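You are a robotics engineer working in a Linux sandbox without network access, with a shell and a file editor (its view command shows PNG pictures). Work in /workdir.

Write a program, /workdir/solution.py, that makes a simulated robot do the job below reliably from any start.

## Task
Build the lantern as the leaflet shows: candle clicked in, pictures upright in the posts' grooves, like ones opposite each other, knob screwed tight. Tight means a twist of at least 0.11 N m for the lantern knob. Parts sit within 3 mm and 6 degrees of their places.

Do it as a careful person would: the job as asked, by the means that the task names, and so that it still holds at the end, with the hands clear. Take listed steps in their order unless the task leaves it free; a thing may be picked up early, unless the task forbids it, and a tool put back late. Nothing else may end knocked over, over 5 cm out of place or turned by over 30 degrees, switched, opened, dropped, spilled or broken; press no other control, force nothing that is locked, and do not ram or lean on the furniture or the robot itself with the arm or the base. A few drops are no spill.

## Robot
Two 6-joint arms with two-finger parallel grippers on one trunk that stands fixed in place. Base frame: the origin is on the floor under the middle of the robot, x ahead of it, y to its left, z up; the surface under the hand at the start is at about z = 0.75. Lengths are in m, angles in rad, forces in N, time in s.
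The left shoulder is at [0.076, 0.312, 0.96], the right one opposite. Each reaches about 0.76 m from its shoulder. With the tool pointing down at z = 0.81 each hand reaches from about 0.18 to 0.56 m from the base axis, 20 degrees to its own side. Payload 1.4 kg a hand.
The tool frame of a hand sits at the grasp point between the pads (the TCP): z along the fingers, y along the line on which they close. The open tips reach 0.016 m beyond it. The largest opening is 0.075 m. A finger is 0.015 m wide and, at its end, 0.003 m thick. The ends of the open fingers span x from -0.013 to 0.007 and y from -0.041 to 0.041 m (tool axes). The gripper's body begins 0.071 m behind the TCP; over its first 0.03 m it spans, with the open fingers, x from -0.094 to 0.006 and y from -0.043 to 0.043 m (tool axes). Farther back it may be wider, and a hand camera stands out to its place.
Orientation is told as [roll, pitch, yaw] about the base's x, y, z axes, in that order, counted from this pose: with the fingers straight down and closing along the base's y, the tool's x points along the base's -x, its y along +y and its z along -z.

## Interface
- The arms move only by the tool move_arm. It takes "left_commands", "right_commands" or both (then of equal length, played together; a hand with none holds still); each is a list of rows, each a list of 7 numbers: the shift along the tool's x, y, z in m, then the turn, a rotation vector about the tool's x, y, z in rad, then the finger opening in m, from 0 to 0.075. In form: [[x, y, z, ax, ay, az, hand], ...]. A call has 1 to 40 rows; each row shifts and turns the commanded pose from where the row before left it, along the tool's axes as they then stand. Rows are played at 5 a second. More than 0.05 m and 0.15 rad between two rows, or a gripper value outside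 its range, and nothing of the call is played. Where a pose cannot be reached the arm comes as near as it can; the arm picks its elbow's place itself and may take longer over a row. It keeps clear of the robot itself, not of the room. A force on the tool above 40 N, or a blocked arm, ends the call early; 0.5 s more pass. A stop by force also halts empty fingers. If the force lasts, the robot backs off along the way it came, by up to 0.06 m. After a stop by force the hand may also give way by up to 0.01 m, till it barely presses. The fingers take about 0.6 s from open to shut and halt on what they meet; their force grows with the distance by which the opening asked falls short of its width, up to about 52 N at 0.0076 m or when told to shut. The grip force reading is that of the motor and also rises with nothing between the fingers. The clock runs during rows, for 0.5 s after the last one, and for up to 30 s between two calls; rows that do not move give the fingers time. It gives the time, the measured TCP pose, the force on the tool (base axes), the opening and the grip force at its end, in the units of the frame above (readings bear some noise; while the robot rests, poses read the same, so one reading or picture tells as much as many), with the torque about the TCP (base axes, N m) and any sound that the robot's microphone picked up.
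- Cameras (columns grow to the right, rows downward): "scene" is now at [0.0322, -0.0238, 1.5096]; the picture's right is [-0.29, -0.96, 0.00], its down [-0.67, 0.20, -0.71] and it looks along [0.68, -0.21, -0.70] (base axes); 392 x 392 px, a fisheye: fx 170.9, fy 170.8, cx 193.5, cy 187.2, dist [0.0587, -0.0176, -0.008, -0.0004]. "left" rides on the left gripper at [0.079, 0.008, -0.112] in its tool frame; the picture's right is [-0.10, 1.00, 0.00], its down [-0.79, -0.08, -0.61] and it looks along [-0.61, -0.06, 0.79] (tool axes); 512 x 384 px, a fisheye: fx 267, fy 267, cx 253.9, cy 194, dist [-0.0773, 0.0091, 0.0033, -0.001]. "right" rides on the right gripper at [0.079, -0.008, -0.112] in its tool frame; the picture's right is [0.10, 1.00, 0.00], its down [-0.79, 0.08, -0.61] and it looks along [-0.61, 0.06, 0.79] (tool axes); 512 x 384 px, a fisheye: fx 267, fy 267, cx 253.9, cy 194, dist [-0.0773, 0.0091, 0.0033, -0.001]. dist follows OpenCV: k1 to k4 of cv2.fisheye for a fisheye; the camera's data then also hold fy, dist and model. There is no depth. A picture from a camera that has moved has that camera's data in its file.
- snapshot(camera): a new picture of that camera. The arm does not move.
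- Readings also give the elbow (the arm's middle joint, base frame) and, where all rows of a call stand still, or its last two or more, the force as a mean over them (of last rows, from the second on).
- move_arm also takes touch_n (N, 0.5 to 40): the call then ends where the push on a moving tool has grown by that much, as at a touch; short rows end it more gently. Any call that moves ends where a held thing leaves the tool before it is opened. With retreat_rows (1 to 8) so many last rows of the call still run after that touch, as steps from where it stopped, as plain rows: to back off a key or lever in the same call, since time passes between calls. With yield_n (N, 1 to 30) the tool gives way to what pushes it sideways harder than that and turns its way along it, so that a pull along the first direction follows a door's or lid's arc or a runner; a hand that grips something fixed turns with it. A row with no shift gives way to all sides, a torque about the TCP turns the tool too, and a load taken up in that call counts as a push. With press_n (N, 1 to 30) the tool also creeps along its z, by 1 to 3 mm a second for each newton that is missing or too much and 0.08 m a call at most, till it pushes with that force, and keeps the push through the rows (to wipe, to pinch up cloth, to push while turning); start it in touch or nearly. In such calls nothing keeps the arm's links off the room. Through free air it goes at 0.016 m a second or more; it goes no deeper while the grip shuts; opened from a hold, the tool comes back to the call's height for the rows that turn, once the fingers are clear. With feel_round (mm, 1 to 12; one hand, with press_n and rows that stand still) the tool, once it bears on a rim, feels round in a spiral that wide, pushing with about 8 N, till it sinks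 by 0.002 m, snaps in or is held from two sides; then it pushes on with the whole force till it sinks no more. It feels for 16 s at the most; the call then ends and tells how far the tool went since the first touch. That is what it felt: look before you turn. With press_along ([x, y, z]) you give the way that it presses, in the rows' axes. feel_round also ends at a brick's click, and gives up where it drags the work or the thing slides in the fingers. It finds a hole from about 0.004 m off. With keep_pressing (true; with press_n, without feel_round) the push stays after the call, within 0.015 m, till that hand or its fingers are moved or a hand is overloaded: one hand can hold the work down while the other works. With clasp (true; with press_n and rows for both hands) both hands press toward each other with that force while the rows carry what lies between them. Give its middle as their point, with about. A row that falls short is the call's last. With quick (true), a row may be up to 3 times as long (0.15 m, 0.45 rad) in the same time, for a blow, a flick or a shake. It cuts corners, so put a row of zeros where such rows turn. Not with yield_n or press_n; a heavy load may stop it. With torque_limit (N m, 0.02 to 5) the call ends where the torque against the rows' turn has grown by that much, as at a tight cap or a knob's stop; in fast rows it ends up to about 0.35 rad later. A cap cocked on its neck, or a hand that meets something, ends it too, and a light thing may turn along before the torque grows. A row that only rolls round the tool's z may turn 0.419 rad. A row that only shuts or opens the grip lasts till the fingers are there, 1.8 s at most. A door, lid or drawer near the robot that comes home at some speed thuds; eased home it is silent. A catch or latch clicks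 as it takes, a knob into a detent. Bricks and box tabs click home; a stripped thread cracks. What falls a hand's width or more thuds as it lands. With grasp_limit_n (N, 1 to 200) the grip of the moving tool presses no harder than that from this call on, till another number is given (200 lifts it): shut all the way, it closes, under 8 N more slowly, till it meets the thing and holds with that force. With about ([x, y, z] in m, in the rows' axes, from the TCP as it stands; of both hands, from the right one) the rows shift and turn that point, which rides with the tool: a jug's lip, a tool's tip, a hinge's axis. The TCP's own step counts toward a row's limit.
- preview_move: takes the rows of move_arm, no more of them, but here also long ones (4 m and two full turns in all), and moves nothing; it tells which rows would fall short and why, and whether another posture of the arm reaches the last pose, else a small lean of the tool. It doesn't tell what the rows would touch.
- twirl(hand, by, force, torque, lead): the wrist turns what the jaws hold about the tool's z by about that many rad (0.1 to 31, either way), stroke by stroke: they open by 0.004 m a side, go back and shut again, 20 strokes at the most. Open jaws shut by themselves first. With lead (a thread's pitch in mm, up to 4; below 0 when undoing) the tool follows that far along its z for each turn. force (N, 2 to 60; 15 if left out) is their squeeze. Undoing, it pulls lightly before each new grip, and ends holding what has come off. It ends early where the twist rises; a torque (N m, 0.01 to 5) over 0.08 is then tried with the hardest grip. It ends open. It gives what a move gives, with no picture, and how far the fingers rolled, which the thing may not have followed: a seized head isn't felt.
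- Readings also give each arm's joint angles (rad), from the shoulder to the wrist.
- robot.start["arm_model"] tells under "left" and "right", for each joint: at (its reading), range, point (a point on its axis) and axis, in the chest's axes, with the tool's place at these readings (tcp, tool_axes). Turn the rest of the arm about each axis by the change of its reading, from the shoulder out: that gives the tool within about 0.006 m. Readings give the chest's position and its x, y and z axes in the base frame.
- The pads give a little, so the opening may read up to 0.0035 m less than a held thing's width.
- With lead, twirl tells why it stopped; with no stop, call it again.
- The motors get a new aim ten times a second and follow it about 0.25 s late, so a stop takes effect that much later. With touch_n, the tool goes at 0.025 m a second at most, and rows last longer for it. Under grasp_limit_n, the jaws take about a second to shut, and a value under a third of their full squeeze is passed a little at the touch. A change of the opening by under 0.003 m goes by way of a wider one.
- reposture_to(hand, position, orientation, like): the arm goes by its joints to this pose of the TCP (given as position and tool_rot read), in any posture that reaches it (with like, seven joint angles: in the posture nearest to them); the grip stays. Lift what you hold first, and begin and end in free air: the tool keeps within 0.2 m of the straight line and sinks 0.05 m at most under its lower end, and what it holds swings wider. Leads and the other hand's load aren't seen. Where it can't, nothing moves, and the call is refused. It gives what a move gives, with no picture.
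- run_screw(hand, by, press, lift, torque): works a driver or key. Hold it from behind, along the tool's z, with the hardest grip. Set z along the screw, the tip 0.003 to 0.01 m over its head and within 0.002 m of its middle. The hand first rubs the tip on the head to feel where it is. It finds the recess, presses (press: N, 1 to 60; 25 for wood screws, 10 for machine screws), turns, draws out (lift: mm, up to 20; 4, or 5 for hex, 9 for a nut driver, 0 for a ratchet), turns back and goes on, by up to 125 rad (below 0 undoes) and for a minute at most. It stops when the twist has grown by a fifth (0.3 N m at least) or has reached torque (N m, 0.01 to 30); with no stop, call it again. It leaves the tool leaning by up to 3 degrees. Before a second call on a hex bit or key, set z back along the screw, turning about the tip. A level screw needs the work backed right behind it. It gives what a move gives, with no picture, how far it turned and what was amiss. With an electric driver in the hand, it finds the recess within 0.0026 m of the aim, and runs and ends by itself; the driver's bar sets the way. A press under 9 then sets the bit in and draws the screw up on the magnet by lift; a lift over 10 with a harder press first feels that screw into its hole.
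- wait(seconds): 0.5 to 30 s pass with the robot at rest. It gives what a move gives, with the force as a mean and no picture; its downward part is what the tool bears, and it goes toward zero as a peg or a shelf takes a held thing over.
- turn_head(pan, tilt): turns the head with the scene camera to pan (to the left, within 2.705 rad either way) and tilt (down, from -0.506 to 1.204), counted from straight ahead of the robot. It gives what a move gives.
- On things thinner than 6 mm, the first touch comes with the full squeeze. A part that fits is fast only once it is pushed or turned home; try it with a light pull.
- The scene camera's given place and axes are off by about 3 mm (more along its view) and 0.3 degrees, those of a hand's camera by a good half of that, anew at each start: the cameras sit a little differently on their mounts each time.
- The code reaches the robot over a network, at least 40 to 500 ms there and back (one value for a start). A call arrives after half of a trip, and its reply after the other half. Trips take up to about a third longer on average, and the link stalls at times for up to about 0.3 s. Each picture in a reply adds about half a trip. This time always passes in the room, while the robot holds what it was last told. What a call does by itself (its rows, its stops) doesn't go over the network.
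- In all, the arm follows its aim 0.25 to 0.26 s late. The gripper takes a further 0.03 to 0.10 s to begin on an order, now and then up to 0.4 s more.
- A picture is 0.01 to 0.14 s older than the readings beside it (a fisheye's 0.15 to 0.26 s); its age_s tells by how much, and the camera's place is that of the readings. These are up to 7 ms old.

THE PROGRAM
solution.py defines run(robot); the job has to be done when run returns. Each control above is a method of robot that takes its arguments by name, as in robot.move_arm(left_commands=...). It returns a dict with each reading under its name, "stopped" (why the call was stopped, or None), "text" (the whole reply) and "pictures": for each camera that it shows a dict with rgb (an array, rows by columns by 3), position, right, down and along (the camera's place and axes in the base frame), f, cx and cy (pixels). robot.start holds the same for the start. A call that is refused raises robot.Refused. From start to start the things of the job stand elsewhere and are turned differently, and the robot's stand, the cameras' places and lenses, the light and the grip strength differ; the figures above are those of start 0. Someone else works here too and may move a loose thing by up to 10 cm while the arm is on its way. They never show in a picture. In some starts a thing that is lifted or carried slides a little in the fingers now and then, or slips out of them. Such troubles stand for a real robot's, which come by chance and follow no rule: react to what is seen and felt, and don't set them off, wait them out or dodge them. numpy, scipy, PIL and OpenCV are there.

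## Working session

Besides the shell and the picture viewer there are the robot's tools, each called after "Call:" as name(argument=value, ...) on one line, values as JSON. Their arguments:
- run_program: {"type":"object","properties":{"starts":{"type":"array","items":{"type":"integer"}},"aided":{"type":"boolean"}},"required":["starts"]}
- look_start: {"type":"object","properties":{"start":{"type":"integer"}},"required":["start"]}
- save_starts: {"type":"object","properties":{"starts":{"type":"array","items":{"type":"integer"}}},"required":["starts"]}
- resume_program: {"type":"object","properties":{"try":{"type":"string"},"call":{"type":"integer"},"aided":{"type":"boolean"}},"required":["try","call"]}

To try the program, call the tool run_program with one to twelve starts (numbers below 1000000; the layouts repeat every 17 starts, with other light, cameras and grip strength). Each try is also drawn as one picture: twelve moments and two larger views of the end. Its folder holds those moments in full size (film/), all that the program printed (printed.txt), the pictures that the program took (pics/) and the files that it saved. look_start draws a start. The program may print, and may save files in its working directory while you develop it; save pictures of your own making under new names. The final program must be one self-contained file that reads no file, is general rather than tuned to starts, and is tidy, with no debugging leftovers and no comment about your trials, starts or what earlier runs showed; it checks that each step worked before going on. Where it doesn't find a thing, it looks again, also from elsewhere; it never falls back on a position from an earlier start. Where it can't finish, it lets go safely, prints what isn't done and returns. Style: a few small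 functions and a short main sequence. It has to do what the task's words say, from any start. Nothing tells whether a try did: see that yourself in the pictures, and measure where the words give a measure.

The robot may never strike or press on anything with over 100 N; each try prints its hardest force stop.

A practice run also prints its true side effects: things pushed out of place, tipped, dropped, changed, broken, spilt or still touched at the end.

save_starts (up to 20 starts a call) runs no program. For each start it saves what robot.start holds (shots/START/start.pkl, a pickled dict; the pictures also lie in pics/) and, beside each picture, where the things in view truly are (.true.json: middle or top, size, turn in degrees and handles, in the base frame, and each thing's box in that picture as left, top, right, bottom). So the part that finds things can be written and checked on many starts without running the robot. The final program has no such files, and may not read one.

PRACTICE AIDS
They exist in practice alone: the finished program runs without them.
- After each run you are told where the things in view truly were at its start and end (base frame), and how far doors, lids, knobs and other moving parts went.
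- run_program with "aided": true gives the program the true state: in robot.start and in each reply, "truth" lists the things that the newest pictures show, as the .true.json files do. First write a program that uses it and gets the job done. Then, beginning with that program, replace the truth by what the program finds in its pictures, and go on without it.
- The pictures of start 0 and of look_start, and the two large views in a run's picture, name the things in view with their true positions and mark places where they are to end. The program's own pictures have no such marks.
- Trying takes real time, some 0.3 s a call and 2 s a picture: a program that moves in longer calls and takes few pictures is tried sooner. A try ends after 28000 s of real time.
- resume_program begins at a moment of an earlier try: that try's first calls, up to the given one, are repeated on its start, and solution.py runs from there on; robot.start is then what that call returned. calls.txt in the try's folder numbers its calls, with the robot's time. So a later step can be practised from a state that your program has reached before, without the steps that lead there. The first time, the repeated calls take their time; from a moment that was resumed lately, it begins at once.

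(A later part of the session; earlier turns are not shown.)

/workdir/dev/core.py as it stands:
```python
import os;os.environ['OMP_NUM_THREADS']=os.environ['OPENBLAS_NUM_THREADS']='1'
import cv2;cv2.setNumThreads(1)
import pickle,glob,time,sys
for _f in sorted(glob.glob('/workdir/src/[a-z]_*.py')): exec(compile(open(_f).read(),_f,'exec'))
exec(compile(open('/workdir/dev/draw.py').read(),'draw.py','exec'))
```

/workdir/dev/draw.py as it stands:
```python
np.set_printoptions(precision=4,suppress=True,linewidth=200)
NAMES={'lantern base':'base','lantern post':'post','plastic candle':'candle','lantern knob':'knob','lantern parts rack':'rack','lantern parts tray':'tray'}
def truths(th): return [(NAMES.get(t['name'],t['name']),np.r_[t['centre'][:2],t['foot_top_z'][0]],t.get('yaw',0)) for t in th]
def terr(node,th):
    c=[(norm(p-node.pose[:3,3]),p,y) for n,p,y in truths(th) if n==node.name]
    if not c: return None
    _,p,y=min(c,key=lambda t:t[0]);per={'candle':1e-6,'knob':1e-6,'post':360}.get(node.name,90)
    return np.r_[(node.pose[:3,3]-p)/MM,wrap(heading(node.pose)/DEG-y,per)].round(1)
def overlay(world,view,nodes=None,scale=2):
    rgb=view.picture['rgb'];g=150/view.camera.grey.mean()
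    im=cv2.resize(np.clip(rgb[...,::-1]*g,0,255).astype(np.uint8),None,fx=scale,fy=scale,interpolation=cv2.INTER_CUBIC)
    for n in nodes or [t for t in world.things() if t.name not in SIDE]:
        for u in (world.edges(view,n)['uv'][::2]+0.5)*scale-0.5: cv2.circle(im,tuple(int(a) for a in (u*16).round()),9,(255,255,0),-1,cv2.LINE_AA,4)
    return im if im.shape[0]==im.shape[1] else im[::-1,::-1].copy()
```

```bash
cd /workdir; cat src/b_shapes.py; cat src/e_arm.py
```

```text
# ---------------------------------------------------------------- models of the things (mm)

# colour against the table's: mean and deviation of log red/green, log blue/green and log green
COLOURS = {'brown': ((0.33, -0.12, -1.05), (0.12, 0.09, 0.45)), 'red': ((0.85, -0.2, -1.15), (0.22, 0.16, 0.4)),
           'green': ((-0.45, -0.2, -0.4), (0.18, 0.1, 0.3)), 'brass': ((0.23, -0.8, -0.6), (0.12, 0.28, 0.45)),
           'yellow': ((0.23, -0.8, -0.3), (0.1, 0.3, 0.35)), 'white': ((0.01, -0.05, 0.45), (0.05, 0.06, 0.17)),
           'paper': ((0.12, -0.11, -0.15), (0.06, 0.07, 0.3)), 'wood': ((0.17, -0.26, -0.03), (0.06, 0.08, 0.3)),
           'flame': ((0.38, -0.85, -0.5), (0.1, 0.26, 0.45)), 'black': ((0.0, 0.05, -1.7), (0.1, 0.12, 0.5)),
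           'wax': ((0.025, -0.07, 0.0), (0.04, 0.06, 0.55))}
SHARP, SOFT, SKIN = range(3)       # kinds of lines: edges that show, lines that don't, lines that show a face's colour
CORNERS = np.array([(1, 1), (-1, 1), (-1, -1), (1, -1)])


def hues(*names):
    return np.array([list(COLOURS).index(name) for name in names])


def box(length, width=None, x=0, y=0):
    return CORNERS * [length / 2, (width or length) / 2] + [x, y]


def disc(diameter, sides=24):
    angles = np.arange(sides) * 2 * np.pi / sides
    return diameter / 2 * np.c_[np.cos(angles), np.sin(angles)]


def block(colour, outline, z0, z1, top=None, shows='lusft'):
    """A prism or frustum; shows tells what can be made out: lower, upper and side edges, faces, top."""
    A, B = (np.c_[o, np.full(len(o), z)] * MM for o, z in ((outline, z0), (outline if top is None else top, z1)))
    A2, B2 = np.roll(A, -1, 0), np.roll(B, -1, 0)
    faces, up = unit(np.cross(B2 - A, B - A2)), np.tile([0, 0, 1.0], (len(A), 1))
    lines = {'l': (A, A2, faces, -up), 'u': (B, B2, faces, up), 's': (A, B, faces, np.roll(faces, 1, 0)),
             'f': ((A + B) / 2, (A2 + B2) / 2, faces, faces), 't': (0.7 * B + 0.3 * B.mean(0), 0.7 * B2 + 0.3 * B.mean(0), up, up)}
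    edges = [(*line, colour, SOFT if key not in shows else SKIN if key in 'ft' else SHARP)
             for key in lines for line in zip(*lines[key])]
    bounds = np.r_[np.eye(3), -np.eye(3)]
    planes = np.r_[ConvexHull(np.r_[A, B]).equations, np.c_[bounds, -(np.r_[A, B] @ bounds.T).max(0)]]
    return edges, np.unique(planes.round(6), axis=0)


def hole(outline, z):
    A = np.c_[outline, np.full(len(outline), z)] * MM
    return [(a, b, (0, 0, 1), (0, 0, 1), 'black', SHARP) for a, b in zip(A, np.roll(A, -1, 0))], None


def stressed(piece, times):
    """The edges that show of a piece, so many times over: short edges must hold their own against long ones."""
    return [edge for edge in piece[0] if edge[-1] == SHARP] * times, None


class Shape:
    """Convex solids, and points along their edges with the edge's direction and its two faces."""

    def __init__(self, *pieces, step=2 * MM):
        solids = [solid for _, solid in pieces if solid is not None]
        self.planes, self.firsts = np.concatenate(solids), np.cumsum([0] + [len(s) for s in solids[:-1]])
        start, end, face1, face2, colour, kind = map(np.array, zip(*(e for edges, _ in pieces for e in edges)))
        counts = np.maximum(1, np.round(norm(end - start, axis=1) / step - 0.6)).astype(int)
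        i = np.repeat(np.arange(len(counts)), counts)
        share = np.concatenate([np.arange(1, n + 1) / (n + 1) for n in counts])
        self.points = start[i] + share[:, None] * (end - start)[i]
        self.along, self.face1, self.face2 = unit(end - start)[i], face1[i], face2[i]
        self.colour, self.kind = hues(*colour)[i], kind[i]
        bend = (self.face1 * self.face2).sum(1)
        self.crease = (bend < 0.8) | (bend > 0.99999)
        self.middle = (self.points.min(0) + self.points.max(0)) / 2
        self.radius = norm(self.points - self.middle, axis=1).max()

    def skin(self, close):
        """The points whose colour tells the thing. The candle is a white spot from afar, a flame on wax from close by."""
        return (self.kind == SKIN) & ~np.isin(self.colour, hues('white') if close else hues('flame', 'wax'))

    def grown(self, margin):
        shape = copy.copy(self)
        shape.planes, shape.radius = self.planes - [0, 0, 0, margin], self.radius + margin
        return shape

    def distance(self, points):
        """Roughly how far each point lies outside (below 0: inside)."""
        return np.maximum.reduceat(self.planes[:, :3] @ points.T + self.planes[:, 3:], self.firsts).min(0)

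    def hides(self, eye, points, margin):
        """Which lines of sight enter one of the solids, grown by the margin."""
        rate = self.planes[:, :3] @ (points - eye).T + 1e-12
        cut = (margin - self.planes @ np.r_[eye, 1])[:, None] / rate
        leaves = np.minimum.reduceat(np.where(rate > 0, cut, 1), self.firsts)
        enters = np.maximum.reduceat(np.where(rate < 0, cut, 0), self.firsts)
        return ((np.minimum(leaves, 1) > enters) & (enters > 0)).any(0)


def roof(width, eave, collar, z0, z1):
    return Shape(block('green', box(width), 0, eave, shows='lu'), block('green', box(width), eave, 0.6 * z0, box(collar), 'f'),
                 block('red', box(collar), z0, z1), hole(box(14.6), z1))


def post_shape(section):
    return Shape(block('red', section, 11.3, 112, shows='lusf'), block('red', box(6.8), 0, 11.3, shows='s'),
                 block('red', box(6.8), 112, 121.3, shows='s'), block('red', box(6.8), 121.3, 123, box(5.5), 'u'),
                 stressed(block('red', section, 11.3, 112, shows='l'), 7), stressed(block('red', section, 11.3, 112, shows='u'), 2))


@functools.lru_cache(None)
def hand_shape(opening):
    """Fingers, body, wrist and camera in the tool's axes, at an opening in mm."""
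    levels = [(-69, 8, -94, 22), (-55, 10, -75, 21), (-30, 7.5, -36, 13.6), (-5, 5, -21.4, 8), (15.5, 6.5, -5.5, 3)]
    pieces = [block('black', box(100, 86, -44), -101, -71), block('black', box(75, 75, -44), -200, -101),
              block('black', box(46, 50, 90), -155, -118)]
    for sign in (1, -1):
        rings = [(box(near - far, thick, (near + far) / 2, sign * (opening + thick) / 2), z) for z, near, far, thick in levels]
        pieces += [block('black', a, z0, z1, b) for (a, z0), (b, z1) in zip(rings, rings[1:])]
    return Shape(*pieces, step=5 * MM)


PITCH = 46.1
POST_SECTION = np.array([(8, 8), (2, 8), (2, 4), (-2, 4), (-2, 8), (-8, 8), (-8, -8), (8, -8), (8, -2), (4, -2), (4, 2), (8, 2)])
SHAPES = {
    'base': Shape(block('brown', box(132), 0, 8), block('brown', box(120), 8, 21), block('brass', disc(41), 21, 30, shows='lus'),
                  hole(disc(36.8), 30), *(hole(box(7.6) + PITCH * c, 21) for c in CORNERS)),
    'candle': Shape(block('wax', disc(34), 0, 33), block('white', disc(34), 32, 33, shows='t'),
                    block('flame', disc(5, 12), 35, 40, disc(8.6, 12), 's'),
                    block('flame', disc(8.6, 12), 40, 47, disc(6, 12), 'sf'), block('flame', disc(6, 12), 47, 55, disc(1, 12), 's')),
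    'post': post_shape(POST_SECTION),
    'plain post': post_shape(box(16)),
    'blossom panel': Shape(block('paper', box(83, 3), 0, 100, shows='lusf')),
    'fish panel': Shape(block('yellow', box(83, 3), 0, 100, shows='lusf')),
    'top frame': Shape(block('brown', box(116), 0, 11), block('brown', box(13.6), 11, 75, shows='lusf'),
                       block('brass', disc(4.5, 12), 75, 89, shows='lus'),
                       *(hole(box(size) + pitch * c, 11) for size, pitch in ((7.6, PITCH), (25, 21.6)) for c in CORNERS)),
    'large roof': roof(146, 2, 34, 22, 36),
    'small roof': roof(94, 1, 26, 18, 30),
    'knob': Shape(block('brass', disc(20), 0, 16, shows='lsf'), block('brass', disc(27.4), 16, 27),
                  block('brass', disc(26), 27, 32, disc(10), 'sf'), block('brass', disc(10), 32, 38, disc(4), 'sf')),
    'rack': Shape(block('wood', box(280, 230), 0, 4, shows='ut'), block('wood', box(205, 39, -22, -85), 4, 20, shows='lus'),
                  *(block('wood', box(14, 68, 52 * i - 102, 40), 4, 20, shows='') for i in range(4)), step=5 * MM),
    'walls': Shape(block('brown', box(132), 0, 8), block('brown', box(120), 8, 121), step=5 * MM),
    'leaflet': Shape(block('white', box(120, 410, 260, -275), 0, 250, box(10, 410, 300, -275)), step=20 * MM),
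    'pedestal': Shape(block('black', box(400, 1000, -52), 700, 870), step=50 * MM),      # the part of the robot that may block a view
    'robot': Shape(block('black', box(400, 1000, -52), 700, 890), block('black', box(100, 100, -60), 890, 1400),
                   block('black', box(900, 2000, 580), 700, 750),
                   *(block('black', disc(110, 8) + [60, y], 890, 1020) for y in (300, -300)), step=50 * MM),
}
# the match at which a thing counts as seen, in the order in which things are fitted to a picture
SEEN = {'base': 0.6, 'large roof': 0.7, 'top frame': 0.6, 'small roof': 0.7, 'rack': 0.45, 'post': 0.5,
        'fish panel': 0.45, 'blossom panel': 0.4, 'knob': 0.55, 'candle': 0.38}
ROUND = ('candle', 'knob')
LEAN = {'base': 0.1, 'rack': 0.1, 'candle': 5, 'knob': 3}      # by how many degrees a thing may stand askew, if not by 1
UPRIGHT = np.eye(4)
LYING = {'candle': at(-0.0165, 0, 0.017) @ turn(1, np.pi / 2), 'knob': at(-0.02, 0, 0.01) @ turn(1, 81 * DEG),
         'post': at(-0.0615, 0, 0.008) @ turn(1, np.pi / 2)}


# ---------------------------------------------------------------- the arms

BAND = np.array([6, 17, 12, 12, 11, 11]) * 1e-3      # friction holds a joint this far from its aim (rad)
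STIFFNESS = np.array([80, 80, 80, 10, 10, 10.0])     # N m per rad
SLACK = spread(0.7, 0.7, 0.7, 0.25, 0.25, 0.25)
BACK = at(z=-45 * MM)                # where the tool waits before a grip and after it


class Arm(Node):
    """An arm's true tool pose: its readings, with joint offsets, sag and a shift that the filter learns."""
    size = 21

    def __init__(self, world, robot, name):
        super().__init__(world, name)
        self.robot, self.side, self.q = robot, SIDE[name], np.zeros(6)
        self.set(None, np.eye(4), SLACK)
        self.errors[6:12] = 0, 0.001, 0.001, 0.012, 0.012, 0
        sigmas = np.r_[np.array([0.7, 1, 1.5, 2.5, 2.5, 2.5]) * DEG, 0, 0.002, 0.003, 0.006, 0.006, 0.003, 0.01, 0.004, 0.005]
        world.cov[self.slot[6:], self.slot[6:]] = sigmas ** 2
        self.camera = Node(world, name + ' camera')
        mount = at(0.079, 0.0077 * self.side, -0.1122, (90 + 5.6 * self.side) * DEG) @ turn(0, -37.73 * DEG)
        self.camera.set(self, mount, spread(1.2, 1.2, 1.2, 0.2, 0.2, 0.2))
        picture = robot.start['pictures'][name]
        self.camera.grey = table_colour(picture)
        self.read(robot.start)
        self.camera_to_tool = inv(picture_pose(picture)) @ forward(self.side, self.q)[0]
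        self.aim, self.grip = self.q, OPEN
        self.centre, self.way = np.zeros(6), np.zeros(6)

    def bearing(self, point):
        return np.arctan2(point[1] - 0.3 * self.side, point[0] - 0.06)

    def load(self, q):
        """The torque of the arm's own weight on each joint."""
        T, points, axes = forward(self.side, q)
        centres = np.array([points[1:3].mean(0), points[2:4].mean(0), points[3], points[4], put(T, [-0.03, 0, -0.1])])
        weights = np.outer([1.2, 1.0, 0.4, 0.4, 0.8], [0, 0, -9.8])
        return np.array([np.cross(centres - points[j], weights)[np.clip(j - 1, 0, 4):].sum(0) @ axes[j] for j in range(6)])

    def truly(self, q, load):
        T, points, axes = forward(self.side, q + self.errors[:6] + self.errors[6:12] * load)
        return at(*self.errors[12:]) @ T @ self.local, np.c_[np.cross(points, axes), axes].T

    @property
    def pose(self):
        return self.truly(self.q, self.weight)[0]

    def rates(self):
        J, screws = super().rates(), self.truly(self.q, self.weight)[1]
        J[:, self.slot[6:]] = np.c_[screws, screws * self.weight, np.eye(6)[:, :3]]
        return J

    def joints_for(self, T):
        """The joint readings at which the tool truly has the pose T."""
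        q = backward(self.side, at(*-self.errors[12:]) @ T @ inv(self.local))
        return q - self.errors[:6] - self.errors[6:12] * self.load(q)

    def note(self, reading):
        """Takes a new tool pose from the readings. The play in the joints changes as they move."""
        q = backward(self.side, reading)
        kept, slot = np.exp(-np.abs(q - self.q).max() / 0.1), self.slot[:6]
        self.world.cov[slot] *= kept
        self.world.cov[:, slot] *= kept
        self.loosen((1 - kept ** 2) * SLACK)
        self.local, self.q, self.weight = twist(kept * untwist(self.local)), q, self.load(q)

    def read(self, reply):
        T = at(*reply[self.name + '_position'])
        T[:3, :3] = Rotation.from_euler('xyz', reply[self.name + '_tool_rot']).as_matrix()
        self.note(T @ DOWN)
        self.opening, self.torque = reply[self.name + '_opening'], reply[self.name + '_torque'][2]
        self.shape = hand_shape(round(self.opening / MM))
        self.world.sounds += re.findall('snap|pop', reply.get('text', '').partition('heard')[2])

    def sync(self):
        """Gives the arm its aim anew, since the rows' small errors add up."""
        T = forward(self.side, self.aim)[0] @ DOWN
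        with contextlib.suppress(self.robot.Refused):
            self.read(self.robot.reposture_to(hand=self.name, position=T[:3, 3].tolist(), like=np.insert(self.aim, 2, 0).tolist(),
                                              orientation=Rotation.from_matrix(T[:3, :3]).as_euler('xyz').tolist()))

    def rows(self, aims):
        """Rows of move_arm that take the arm's aim through these joint angles."""
        rows, last = [], self.aim
        for aim in aims:
            step = untwist(inv(forward(self.side, last)[0]) @ forward(self.side, aim)[0])
            count = int(max(norm(step[:3]) / 0.04, norm(step[3:]) / 0.12)) + 1
            poses = [forward(self.side, q)[0] for q in np.linspace(last, aim, count + 1)]
            rows += [[*untwist(inv(a) @ b).tolist(), self.grip] for a, b in zip(poses, poses[1:])]
            last = aim
        return rows

    def play(self, aims, rest=1, **options):
        """Takes the aim through these joint angles. A stop is a failure; if it is for the other arm, that is given more room."""
        rows = self.rows(aims) + [[0] * 6 + [self.grip]] * rest
        for first in range(0, len(rows), 40):
            reply = self.robot.move_arm(**{self.name + '_commands': rows[first:first + 40]}, **options)
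            self.read(reply)
            if reply['stopped'] or 'out of reach' in reply['text']:
                self.world.elbow_room += 20 * MM * ('other arm' in reply['text'])
                self.aim = self.q
                self.sync()
                raise Failed(f"the {self.name} arm was stopped: {reply['stopped'] or 'out of reach'}")
        self.aim = aims[-1] if len(aims) else self.aim

    def learn(self, miss):
        self.centre = np.clip(self.centre + 0.4 * miss, -0.02, 0.02)

    def give(self, q, point, force):
        """How far the joints give way when the point that rides with the tool pushes with this force."""
        T, points, axes = forward(self.side, q)
        return np.cross(axes, put(T, point) - points) @ force / STIFFNESS

    def move(self, path, free=True, push=0.0):
        """Takes the joints through these readings, aiming past each by the friction of its joint, and pushing down (N)."""
        q, aim, aims, moved = self.q, self.aim, [], np.zeros(6, bool)
        for target in path:
            moves = np.abs(target - q) > 2e-3
            self.way, q, moved = np.where(moves, np.sign(target - q), self.way), np.where(moves, target, q), moved | moves
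            aims.append(np.where(moved, target + self.centre + self.way * BAND + self.give(target, np.zeros(3), [0, 0, -push]), aim))
        far = np.abs(q - self.q) > 0.04
        self.play(aims)
        if free:
            self.learn(far * (path[-1] - self.q))

    def line(self, *poses, step=8 * MM, free=True, push=0.0):
        """Moves the tool straight through these true poses."""
        path = []
        for start, T in zip((self.pose, *poses), poses):
            shift = untwist(inv(start) @ T)
            count = int(max(norm(shift[:3]), 0.2 * norm(shift[3:])) / step) + 1
            path += [self.joints_for(start @ twist(shift * k / count)) for k in range(1, count + 1)]
        self.move(path, free, push)

    def settle(self, T, point, tolerance=1 * MM, tries=4):
        """Brings the point that rides with the tool to where the pose T has it. The joints stick over
        small moves, so each try backs off a little and comes in again from above."""
        for _ in range(tries):
            miss = put(self.pose, point) - put(T, point)
            if norm(miss * [1, 1, 0.5]) < tolerance and norm(untwist(inv(T) @ self.pose)[3:]) < tolerance / 0.07:
                return
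            q = self.joints_for(T)
            descent = q - self.joints_for(at(z=5 * MM) @ T)
            self.way = np.where(descent < -1e-3, -1, 1)
            run_up, aim = self.way * np.maximum(np.abs(descent), 0.6 * BAND), q + self.centre + self.way * BAND
            back = aim - run_up - 2 * self.way * BAND
            self.play([back, back, aim - run_up, aim - run_up / 2, aim])
            self.learn(q - self.q)

    def press(self, point, *stages, rows=5):
        """Each stage is a pose and a force: the arm aims as far beyond the pose as makes the point
        that rides with the tool push with that force. Whether that did its work is for the caller to see."""
        aims = [self.aim]
        for T, force in stages:
            q = self.joints_for(T)
            give = self.give(q, point, force)
            aims += list(np.linspace(aims[-1], q + self.centre + give + np.clip(give, -BAND, BAND), rows + 1)[1:])
        with contextlib.suppress(Failed):
            self.play(aims[1:])

    def relax(self):
        """Aims at where the arm stands, so that it pushes on nothing."""
        self.play([self.q + self.centre])

    def withdraw(self):
        """Draws the hand back along its fingers, as far as the joints let it."""
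        poses = [self.pose @ twist(untwist(BACK) * k / 6) for k in range(1, 7)]
        self.line(self.pose, *itertools.takewhile(lambda T: leeway(self.joints_for(T)) > 0.04, poses))

    def fingers(self, opening, limit=200):
        self.grip = float(opening)
        self.play([], rest=3, grasp_limit_n=limit)
```

```bash
cd /workdir; ls dev; cat dev/b.sh dev/build.py
```

```text
a.png
b.png
b.sh
build.py
c1.py
c2.py
c3.py
col.py
core.py
dim.json
draw.py
dry.py
drylib.py
e1.py
e2.py
e3.py
e4.py
e5.py
ed.py
f1.py
f2.py
fs.py
g1.py
g2.py
g3.py
g4.py
g5.py
g6.py
g7.py
hooks.py
k0.py
kin.py
kin_core.py
lib0.py
lib1.py
m0.py
m1.py
m2.py
m3.py
m4.py
m5.py
m6.py
m7.py
mask_left.npy
mask_right.npy
med_left.png
med_right.png
mont.py
ms.py
pe.py
pe2.py
pl.py
probe.pkl
rp.py
solution_v8.py
sp.py
sr.sh
src_v1
src_v2
src_v3
src_v4
src_v5
src_v6
src_v7
src_v8
stress.py
t1.py
t2.py
t3.py
t4.py
t5.py
t6.py
t7.py
t8.py
t8_0.pkl
t8_7.pkl
t9.py
tab.py
vis0.py
w1.py
w10.py
w2.py
w3.py
w4.py
w5.py
w6.py
w7.py
w8.py
w9.py
x1.py
x2.py
x3.py
xp1.py
xp10.py
xp11.py
xp2.py
xp3.py
xp4.py
xp5.py
xp6.py
xp7.py
xp8.py
xp9.py
y1.py
y2.py
y3.py
y4.py
z1.py
z10.py
z11.py
z12.py
z13.py
z14.py
z15.py
z2.py
z3.py
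z4.py
z5.py
z6.py
z7.pkl
z7.py
z8.py
z9.py
# usage: [EXP=dev/x.py] b.sh "steps" [checkpoint.pkl or st/NNN.pkl]
cd /workdir; python3 dev/build.py dev/draw.py dev/hooks.py $EXP "def run(robot): dev_run(robot,'$1'.split())"
[ -n "$2" ] && python3 -c "
import zlib,base64,pickle
d=pickle.load(open('$2','rb'));d=d[0] if isinstance(d,tuple) else d
open('solution.py','a').write('CK='+repr(base64.b85encode(zlib.compress(pickle.dumps(d))))+'\n');print('resume at call',d['n'])"
true
import sys,glob
src=''.join(open(f).read() for f in sorted(glob.glob('/workdir/src/[a-z]_*.py')))
for f in sys.argv[1:]: src+='\n'+(open(f).read() if f.endswith('.py') else f+'\n')
compile(src,'solution.py','exec');open('/workdir/solution.py','w').write(src);print(len(src.split('\n')),'lines')
```

```bash
cd /workdir; d=runs/035_start110; ls $d/pics | wc -l; ls $d/pics | tail -40; cat dev/drylib.py; cat dev/dry.py; cat dev/hooks.py; cat dev/mont.py
```

```text
436
616_right.json
616_right.png
620_left.json
620_left.png
621_right.json
621_right.png
627_left.json
627_left.png
628_right.json
628_right.png
632_left.json
632_left.png
633_right.json
633_right.png
636_right.json
636_right.png
638_right.json
638_right.png
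643_right.json
643_right.png
646_left.json
646_left.png
653_right.json
653_right.png
658_scene.json
658_scene.png
661_right.json
661_right.png
664_right.json
664_right.png
667_right.json
667_right.png
670_right.json
670_right.png
673_right.json
673_right.png
676_right.json
676_right.png
679_right.json
679_right.png
from core import *
import json
class Refused(Exception): pass
class Fake:
    Refused=Refused
    def turn_head(s,**k): pass
def layout(s):
    th=[]
    for f in glob.glob(f'shots/{s}/pics/*.true.json'): th+=json.load(open(f))['things']
    T={}
    for n,p,y in truths(th): T.setdefault(n,{})[tuple(p)]=y
    if 'knob' not in T: T['knob']={(0.724,-0.375,0.75):0}
    P=sorted(T['post'].items());d=np.subtract(P[3][0],P[0][0]);yaw=np.arctan2(d[1],d[0])
    return T,at(*P[0][0][:2],TABLE,yaw)@at(0.1,0.085),[y for _,y in P]
class Dry(Lantern):
    def look(s,arm):
        v=type('V',(),{})();v.seen={t:True for t in s.things()};s.looks+=1;return v
    def plan(s,part,pose,**k):
        r=super().plan(part,pose,**k);s.last=r;return r
    def take(s,part,seat):
        p=part.pose;super().take(part,seat);c,arm,g,l,_=s.last;g,l=grip_pose(KINDS[part.name],*g),grip_pose(KINDS[part.name],*g,l);z=(p@l)[:3,2];y=lambda T:round(heading(T@DOWN)/DEG-0)
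        print(f' {part.name[:5]}:{arm.name[0]}{c:.1f} t{np.arccos(-g[2,2])/DEG:.0f} {y(p@g)}>{y(seat.pose@g)}',end='')
    def recover(s,part,seat): raise Failed('give up')
    def unevenness(s,P):
        d=np.abs(P[:,:2]-s.rack.pose[:2,3]+[0,0.5])-[0.16,0.15];inside=d.max(1)<-0.008
        return 0.1 if inside.all() or (d.max(1)>0).all() else 0.6
    def set_down(s,part,seat): print(f'>{seat.pose[:2,3].round(2).tolist()}',end='');super().set_down(part,seat)
    def stroke(s,arm,holds,*a):
        r=super().stroke(arm,holds,*a);s.st=f'{len(r)*10-10}t{np.arccos(-r[0][2,2])/DEG:.0f}';return r
    def start_thread(s,k,seat):
        s.stroke(k.parent,[seat.over(k,8)],0.02);print(' first',s.st,end='');m=seat.miss;seat.miss=lambda p:np.zeros(3);return super().start_thread(k,seat)
    def tighten(s,k,seat): super().tighten(k,seat);print(' then',s.st,end='')
    def push_home(s,part,seat,k): s.sounds=['snap'];super().push_home(part,seat,k);return True
    def at_grooves(s,part,seat): super().at_grooves(part,seat);return True
    def splay(s,seat,arm): return 0
    def face(s,arm,point,*a,**k):
        v=super().face(arm,point,*a,**k);print(f'/{norm(arm.camera.pose[:3,3]-point)*100:.0f}',end='');return v
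def patch(a):
    a.torque=0.3
    def play(aims,rest=1,**o):
        if len(aims): a.aim=aims[-1]
    def move(path,free=True,push=0): a.q=path[-1];a.weight=a.load(a.q);a.opening=a.grip or a.opening;a.shape=hand_shape(round(a.opening/MM))
    def fingers(o,limit=0):
        a.grip=o;a.opening=o or a.opening-(22 if a.opening!=0.045 else 17)*MM
    a.play,a.move,a.fingers=play,move,fingers;a.press=lambda p,*st,**o:move([a.joints_for(st[-1][0])]);a.settle=lambda T,*k,**o:move([a.joints_for(T)]);a.sync=lambda:0
def world(s):
    rb=Fake();rb.start=pickle.load(open(f'shots/{s}/start.pkl','rb'));b=Dry(rb);b.looks=0;T,R,yaws=layout(s)
    for a in b.arms: patch(a);b.park(a);a.sighted=True
    Z=spread(0,0,0,0,0,0);b.rack.set(None,R,Z);b.edge=R[0,3]-0.21;b.leaflet.set(None,at(*R[:3,3]),Z)
    for i,(post,panel) in enumerate(zip(b.posts,b.panels)):
        post.set(b.rack,at(0.052*i-0.1,-0.085,0.008,yaws[i]*DEG-heading(R)),Z);panel.set(b.rack,at(0.052*i-0.102,0.04,0.006,np.pi/2),Z)
    for p in(b.base,b.frame,b.large,b.small,b.knob,b.candle):
        (q,y),=list(T[p.name].items())[:1];p.set(None,at(*q,y*DEG),Z)
    return b
from core import *
import json
class Refused(Exception): pass
class Fake:
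    Refused=Refused
    def turn_head(s,**k): pass
def layout(s):
    th=[]
    for f in glob.glob(f'shots/{s}/pics/*.true.json'): th+=json.load(open(f))['things']
    T={}
    for n,p,y in truths(th): T.setdefault(n,{})[tuple(p)]=y
    if 'knob' not in T: T['knob']={(0.724,-0.375,0.75):0}
    P=sorted(T['post'].items());d=np.subtract(P[3][0],P[0][0]);yaw=np.arctan2(d[1],d[0])
    return T,at(*P[0][0][:2],TABLE,yaw)@at(0.1,0.085),[y for _,y in P]
class Dry(Lantern):
    def look(s,arm):
        v=type('V',(),{})();v.seen={t:True for t in s.things()};s.looks+=1;return v
    def plan(s,part,pose,**k):
        r=super().plan(part,pose,**k);s.last=r;return r
    def take(s,part,seat):
        p=part.pose;super().take(part,seat);c,arm,g,l,_=s.last;g,l=grip_pose(KINDS[part.name],*g),grip_pose(KINDS[part.name],*g,l);z=(p@l)[:3,2];y=lambda T:round(heading(T@DOWN)/DEG-0)
        print(f' {part.name[:5]}:{arm.name[0]}{c:.1f} t{np.arccos(-g[2,2])/DEG:.0f} {y(p@g)}>{y(seat.pose@g)}',end='')
    def recover(s,part,seat): raise Failed('give up')
    def unevenness(s,P):
        d=np.abs(P[:,:2]-s.rack.pose[:2,3]+[0,0.5])-[0.16,0.15];inside=d.max(1)<-0.008
        return 0.1 if inside.all() or (d.max(1)>0).all() else 0.6
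    def set_down(s,part,seat): print(f'>{seat.pose[:2,3].round(2).tolist()}',end='');super().set_down(part,seat)
    def stroke(s,arm,holds,*a):
        r=super().stroke(arm,holds,*a);s.st=f'{len(r)*10-10}t{np.arccos(-r[0][2,2])/DEG:.0f}';return r
    def start_thread(s,k,seat):
        s.stroke(k.parent,[seat.over(k,8)],0.02);print(' first',s.st,end='');m=seat.miss;seat.miss=lambda p:np.zeros(3);return super().start_thread(k,seat)
    def tighten(s,k,seat): super().tighten(k,seat);print(' then',s.st,end='')
    def push_home(s,part,seat,k): s.sounds=['snap'];super().push_home(part,seat,k);return True
    def at_grooves(s,part,seat): super().at_grooves(part,seat);return True
    def splay(s,seat,arm): return 0
    def face(s,arm,point,*a,**k):
        v=super().face(arm,point,*a,**k);print(f'/{norm(arm.camera.pose[:3,3]-point)*100:.0f}',end='');return v
def patch(a):
    a.torque=0.3
    def play(aims,rest=1,**o):
        if len(aims): a.aim=aims[-1]
    def move(path,free=True,push=0): a.q=path[-1];a.weight=a.load(a.q);a.opening=a.grip or a.opening;a.shape=hand_shape(round(a.opening/MM))
    def fingers(o,limit=0):
        a.grip=o;a.opening=o or a.opening-(22 if a.opening!=0.045 else 17)*MM
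    a.play,a.move,a.fingers=play,move,fingers;a.press=lambda p,*st,**o:move([a.joints_for(st[-1][0])]);a.settle=lambda T,*k,**o:move([a.joints_for(T)]);a.sync=lambda:0
for s in map(int,sys.argv[1:]):
    rb=Fake();rb.start=pickle.load(open(f'shots/{s}/start.pkl','rb'));b=Dry(rb);b.looks=0;T,R,yaws=layout(s);t0=time.time()
    for a in b.arms: patch(a);b.park(a);a.sighted=True
    Z=spread(0,0,0,0,0,0);b.rack.set(None,R,Z);b.edge=R[0,3]-0.21;b.leaflet.set(None,at(*R[:3,3]),Z)
    for i,(post,panel) in enumerate(zip(b.posts,b.panels)):
        post.set(b.rack,at(0.052*i-0.1,-0.085,0.008,yaws[i]*DEG-heading(R)),Z);panel.set(b.rack,at(0.052*i-0.102,0.04,0.006,np.pi/2),Z)
    for p in(b.base,b.frame,b.large,b.small,b.knob,b.candle):
        (q,y),=list(T[p.name].items())[:1];p.set(None,at(*q,y*DEG),Z)
    print(s,end=':')
    try:
        b.place_base();print(' @',b.base.pose[:2,3].round(2),round(wrap(heading(b.base.pose)/DEG,90)),round(b.awkwardness(b.base.pose),1),end='')
        b.insert_candle();b.insert_posts();b.insert_panels();b.put_on_top();b.screw_knob();b.clear_hands()
    except Failed as e: print('  FAILED',e,end='')
    print(f' [{time.time()-t0:.0f}s {b.looks}]',flush=True)
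# ---- dev hooks
CK=None
import zlib,base64,pickle,time,traceback,os,builtins,re
np.set_printoptions(precision=2,suppress=True,linewidth=200)
class Spy:
    def __init__(s,robot): s.r=robot;s.n=0;s.truth={};s.t=0;s.last=None;s.log=[];s.limit=1e9
    def __getattr__(s,k):
        f=getattr(s.r,k)
        if k in('start','Refused'): return f
        def call(**a):
            if s.t>s.limit: raise RuntimeError('slow')
            s.n+=1;r=f(**a);s.t=r.get('t',s.t);s.last=s.last if k=='snapshot' else r
            if r.get('truth') is not None and k=='snapshot': s.truth=r['truth']
            for m in re.findall(r'(?:sound|heard|microphone)[^\n]*',r['text']): say('   SOUND',m)
            if r.get('stopped') or 'out of reach' in r['text']: say('   STOP',k,r.get('stopped'),tail(r))
            return r
        return call
def hook(cls,name,before=None,after=None):
    f=getattr(cls,name)
    def g(s,*a,**k):
        if before: before(s,*a,**k)
        r=f(s,*a,**k)
        if after: after(s,r,*a,**k)
        return r
    setattr(cls,name,g)
TQ=[0];SPY=None;B=None;SC=[];NL=[0]
LOGF=open('log.txt','a',buffering=1)
def say(*a): builtins.print(f'[{SPY.n} {SPY.t:.0f}s]',*a,file=LOGF)
def print(*a,**k): say('PRINT',*a);builtins.print(f'[{SPY.n}]',' '.join(map(str,a))[:70])
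def tail(r): return re.sub(r'^(t:|left_|right_|left joints|right joints|chest|head)[^\n]*\n?','',r['text'],flags=re.M).replace('\n',' ')
def rel(part,seat): return untwist(inv(seat.pose)@part.pose)*np.repeat([1/MM,1/DEG],3)
hook(Bench,'fit',after=lambda s,r,view,nodes,needed=np.inf,share=0: SC.append((nodes[0],r)) if r is not None and needed<9 else 0)
def looked(s,view,arm):
    NL[0]+=1
    say(f'look {NL[0]} {arm.name}',' '.join(f"{n.name[:3]}{r:.2f}{'' if r>=SEEN[n.name] else '!'}" for n,r in SC));SC.clear()
    os.makedirs('ov',exist_ok=True);cv2.imwrite(f'ov/{NL[0]:03d}.jpg',overlay(s,view,[t for t in s.things() if t.name in SEEN]),[1,92])
def state(b):
    d=[]
    for n in b.nodes:
        e={k:v for k,v in n.__dict__.items() if k not in('world','robot','shape','parent','camera')};e['parent']=n.parent and b.nodes.index(n.parent);d.append(e)
    return dict(nodes=d,cov=b.cov.copy(),edge=b.edge,posts=[b.nodes.index(p) for p in b.posts],n=SPY.n,nl=NL[0],sounds=list(b.sounds))
def restore(b,st):
    for n,e in zip(b.nodes,st['nodes']):
        n.__dict__.update(e);n.parent=None if e['parent'] is None else b.nodes[e['parent']]
        n.rest=next(r for r in [UPRIGHT,*LYING.values()] if np.allclose(r,e.get('rest',UPRIGHT)));n.shape=hand_shape(round(n.opening/MM)) if n.name in SIDE else SHAPES.get(n.name)
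    b.cov,b.edge,b.posts=st['cov'].copy(),st['edge'],[b.nodes[i] for i in st['posts']];NL[0]=st['nl'];b.sounds=st.get('sounds',[])
def snapped(s,view,camera):
    os.makedirs('st',exist_ok=True)
    if camera is not s.head: pickle.dump((state(s),camera.parent.name,view.picture,SPY.truth),open(f'st/{NL[0]+1:03d}.pkl','wb'))
hook(Bench,'snapshot',after=snapped)
hook(Bench,'look',after=looked)
hook(Bench,'locate',before=lambda s,p,*a:say('locate',p.name,p.known))
hook(Bench,'spot',after=lambda s,r,v,p,*a:say('spot',p.name,r,p.known and p.pose[:3,3].round(3).tolist(),p.rest is UPRIGHT))
hook(Bench,'read_rack',after=lambda s,r:say('rack',NL[0],[round(heading(p.pose)/DEG) for p in s.posts],[p.name[:4] for p in s.panels]))
def took(s,r,part,seat): a=part.parent;say('took',part.name,a.name,a.opening,'tilt',round(np.arccos(-a.pose[2,2])/DEG));CUR[:]=[part,seat];G0[0]=part.local
G0=[0];CUR=[]
def held(s,r,part,**k):
    d=untwist(inv(PINCH)@part.local@inv(G0[0])@PINCH)*np.repeat([1/MM,1/DEG],3) if CUR and CUR[0] is part else np.zeros(6)
    if np.abs(d).max()>3: say('SLID',part.name,d);G0[0]=part.local
hook(Carrier,'check_hold',after=held)
hook(Carrier,'take',before=lambda s,p,seat:(CUR.clear(),say('TAKE',p.name,p.pose[:3,3].round(3).tolist())),after=took)
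hook(Builder,'align',after=lambda s,r,part,target,*a:say('aligned',untwist(inv(target()@part.local)@part.pose)*np.repeat([1/MM,1/DEG],3)))
hook(Builder,'watch',after=lambda s,r,part,seat,*a:say('watch',round(norm((s.other(part.parent).camera.pose-seat.pose@at(z=KINDS[part.name].entry*MM))[:3,3]),3)))
hook(Arm,'press',after=lambda s,r,*a,**k:CUR and say('  pressed',len(a)-1,rel(*CUR),SPY.last.get(s.name+'_wrist_force')))
for _n in('tap','drag','latch'): hook(Builder,_n,after=lambda s,r,part,seat,k:say('  START',part.name,k,bool(r),rel(part,seat),tr() if part is s.knob else ''))
hook(Builder,'push_home',after=lambda s,r,part,seat,k:say('  HOME',bool(r),rel(part,seat)))
hook(Builder,'observe',after=lambda s,r,part:CUR and len(CUR[1].posts)==2 and say('  mouths',*[put(inv(part.pose)@p.pose,[0,0,0.106])/MM for p in CUR[1].posts]))
_lean=Builder.leaning
@contextlib.contextmanager
def _leaning(s,posts,deg):
    with _lean(s,posts,deg):
        yield
        if deg==3: say('  SPLAY',round(norm(put(posts[0].local,GROOVE_TOP)-put(posts[1].local,GROOVE_TOP))/MM,1),[round(r,2) for n,r in SC],rel(*CUR));SC.clear()
Builder.leaning=_leaning
hook(Builder,'insert',after=lambda s,r,part,seat:say('INSERTED',part.name,rel(part,seat)))
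def tr(): return [(*t['centre'],t['yaw'],t['tilt']) for n in('lantern knob','top frame') for t in SPY.truth if t['name']==n]
hook(Screwer,'let_go',before=lambda s,arm,seat,h:say('stroke',arm.name,arm.torque,'h',round(h,1),'yaw',round(heading(s.frame.pose)/DEG),round(heading(arm.pose@DOWN)/DEG),tr() or ''))
hook(Screwer,'start_thread',after=lambda s,r,k,seat:say('THREAD',rel(k,seat),tr()))
hook(Lantern,'attempt',before=lambda s,p,*a:setattr(SPY,'limit',SPY.t+(LIMIT+500*(p is s.knob))))
LIMIT=800
NP=[0]
hook(Arm,'play',after=lambda s,r,*a,**k:SPY.log.append((SPY.n,s.name,s.aim,s.q,s.centre,s.way,SPY.last.get(s.name+'_wrist_force'))))
def dev_run(robot,steps):
    global SPY,B
    SPY=Spy(robot);t=time.time()
    try:
        if CK: SPY.start=dict(robot.wait(seconds=0.5),pictures={h:robot.snapshot(camera=h)['pictures'][h] for h in SIDE})
        B=Lantern(SPY)
        if CK: st=pickle.loads(zlib.decompress(base64.b85decode(CK)));restore(B,st);SPY.n=st['n']+3
        for step in steps: say('STEP',step);pickle.dump(state(B),open(f'ck_{step}.pkl','wb'));getattr(B,step)()
        pickle.dump(state(B),open('ck_end.pkl','wb'))
    except Exception: say(traceback.format_exc());builtins.print(traceback.format_exc().split(chr(10))[-2][:150])
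    pickle.dump(SPY.log,open('log.pkl','wb'));print('end, real',round(time.time()-t),'cpu',round(time.process_time()))
def done(s):
    s.look(s.arms[1]);say('DONE',[(t['name'][-6:],t['centre'],t['yaw'],t['tilt']) for t in SPY.truth if t['centre'][2]>0.79 and t['centre'][1]>-0.45])
Lantern.done=done
import sys,cv2,numpy as np
def montage(files,out,cols=3,scale=1,rot=True):
    ims=[]
    for f in files:
        im=cv2.imread(f) if isinstance(f,str) else f
        if rot and im.shape[1]==512: im=im[::-1,::-1].copy()
        if im.shape[:2]==(392,392): im=cv2.copyMakeBorder(im[4:-4],0,0,60,60,0)
        im=cv2.resize(im,None,fx=scale,fy=scale,interpolation=cv2.INTER_CUBIC)
        if isinstance(f,str): cv2.putText(im,f.split('/')[-1][:-4],(3,14),0,0.5,(0,255,255),1)
        ims.append(im)
    while len(ims)%cols: ims.append(np.zeros_like(ims[0]))
    cv2.imwrite(out,np.vstack([np.hstack(ims[i:i+cols]) for i in range(0,len(ims),cols)]))
if __name__=='__main__':
    montage(sys.argv[4:],sys.argv[1],int(sys.argv[2]),float(sys.argv[3]))
```

View /workdir/runs/035_start110/film.png

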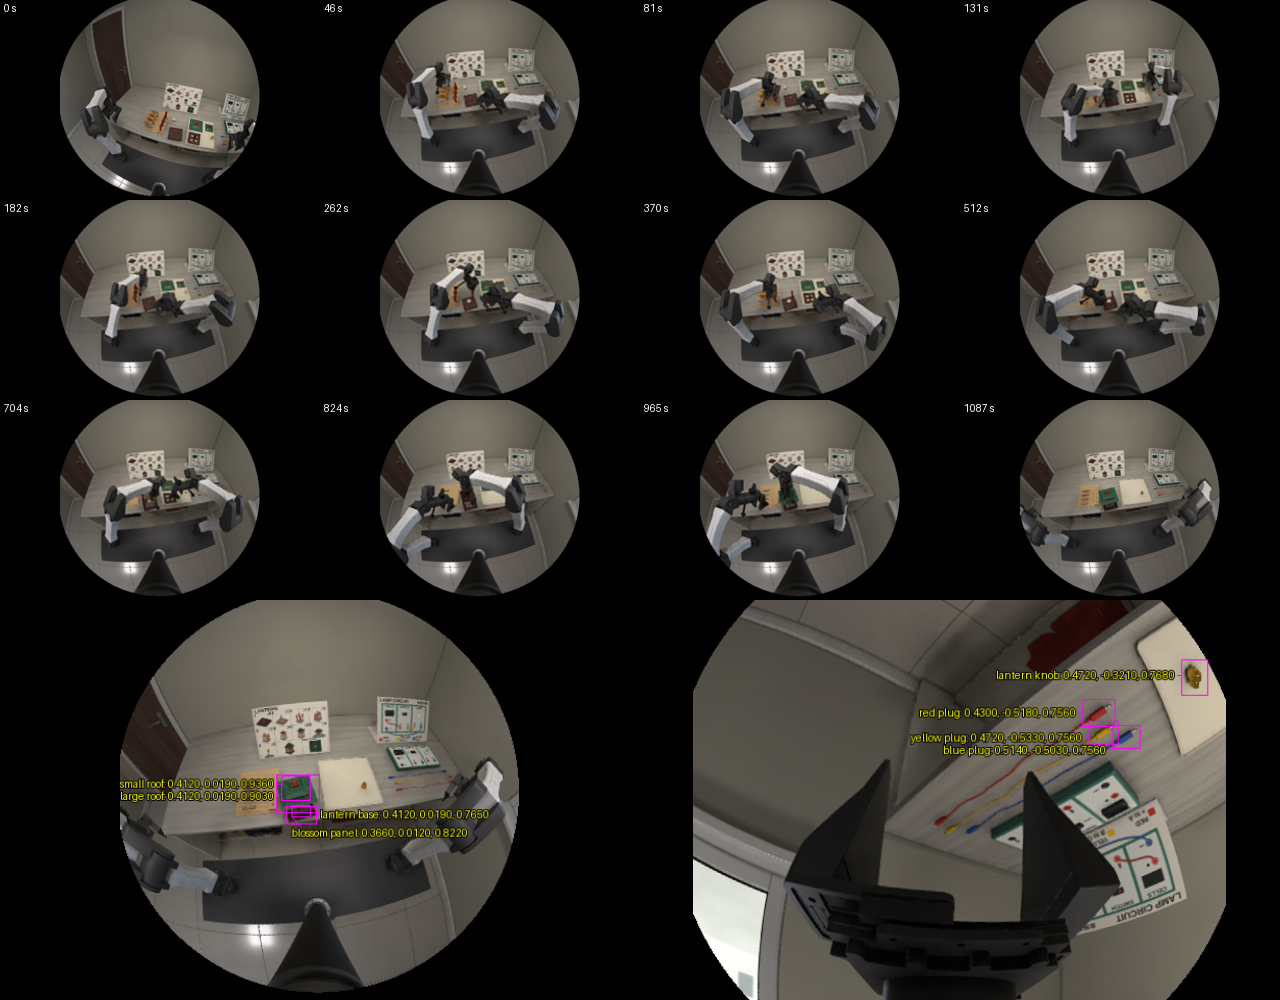

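```bash
cd /workdir; for d in runs/0[23]*; do f=$d/log.txt; [ -f $f ] || f=$d/printed.txt; if grep -q "left the tool\|slipped out" $f; then echo "== $d"; grep -h -B2 -A6 "PRINT.*left the tool\|PRINT.*slipped out\|^the.*left the tool" $f | grep -v "look \|pressed" | cut -c1-170 | head -12; fi; done
```

```text
== runs/021_start3
[56 132s]    STOP move_arm stopped in row 10 (left hand): the held thing left the tool; the commanded pose is now the measured one stopped in row 10 (left hand): the held
[57 133s] PRINT the left arm was stopped: stopped in row 10 (left hand): the held thing left the tool; the commanded pose is now the measured one
== runs/025_start2
== runs/027_start29
[89 203s]    STOP move_arm stopped in row 5 (left hand): the held thing left the tool; the commanded pose is now the measured one stopped in row 5 (left hand): the held t
[90 204s] PRINT the left arm was stopped: stopped in row 5 (left hand): the held thing left the tool; the commanded pose is now the measured one
[91 205s] locate base True
[97 227s] TAKE base [0.327, -0.087, 0.752]
== runs/027_start37
== runs/027_start39
[475 894s]    SOUND heard: thud
[475 894s]    STOP move_arm stopped in row 19 (right hand): the held thing left the tool; the commanded pose is now the measured one heard: thud stopped in row 19 (right 
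[476 895s] PRINT the right arm was stopped: stopped in row 19 (right hand): the held thing left the tool; the commanded pose is now the measured one
[477 896s] locate top frame True
[480 901s] TAKE top frame [0.279, -0.32, 0.756]
== runs/028_start47
[524 924s] watch 0.282
[525 928s]    STOP move_arm stopped in row 11 (right hand): the held thing left the tool; the commanded pose is now the measured one stopped in row 11 (right hand): the h
[526 929s] PRINT the right arm was stopped: stopped in row 11 (right hand): the held thing left the tool; the commanded pose is now the measured one
[527 930s] locate top frame True
[530 934s] TAKE top frame [0.332, -0.289, 0.756]
== runs/029_start56
[88 205s] took base right 0.0396 tilt 19
[89 209s]    STOP move_arm stopped in row 12 (right hand): the held thing left the tool; the commanded pose is now the measured one stopped in row 12 (right hand): the he
[90 210s] PRINT the right arm was stopped: stopped in row 12 (right hand): the held thing left the tool; the commanded pose is now the measured one
[91 211s] locate base True
[94 215s] TAKE base [0.283, -0.134, 0.751]
--
[251 487s] watch 0.309
[252 491s]    STOP move_arm stopped in row 10 (left hand): the held thing left the tool; the commanded pose is now the measured one stopped in row 10 (left hand): the hel
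[253 492s] PRINT the left arm was stopped: stopped in row 10 (left hand): the held thing left the tool; the commanded pose is now the measured one
[254 493s] locate post True
[259 510s] spot post True [0.364, -0.021, 0.752] True
[262 516s] spot post True [0.319, 0.034, 0.76] False
== runs/029_start57
== runs/029_start61
== runs/033_start93
[68 152s]    STOP move_arm stopped in row 5 (right hand): the held thing left the tool; the commanded pose is now the measured one stopped in row 5 (right hand): the held
[69 153s] PRINT the right arm was stopped: stopped in row 5 (right hand): the held thing left the tool; the commanded pose is now the measured one
[70 154s] locate base True
[75 169s] TAKE base [0.415, 0.006, 0.751]
== runs/035_start110
the right arm was stopped: stopped in row 8 (right hand): the held thing left the tool; the commanded pose is now the measured one
no grip takes the knob to its place
there is no room for the knob
no grip takes the knob to its place
no grip takes the knob to its place
no grip takes the knob to its place
Stopped, as the knob is not in its place. Not done: screw knob
== runs/035_start96
the left arm was stopped: stopped in row 16 (left hand): the held thing left the tool; the commanded pose is now the measured one
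the right arm was stopped: out of reach
the left arm was stopped: out of reach
The knob is tight at a twist of 0.36 N m.
The lantern is built.
```

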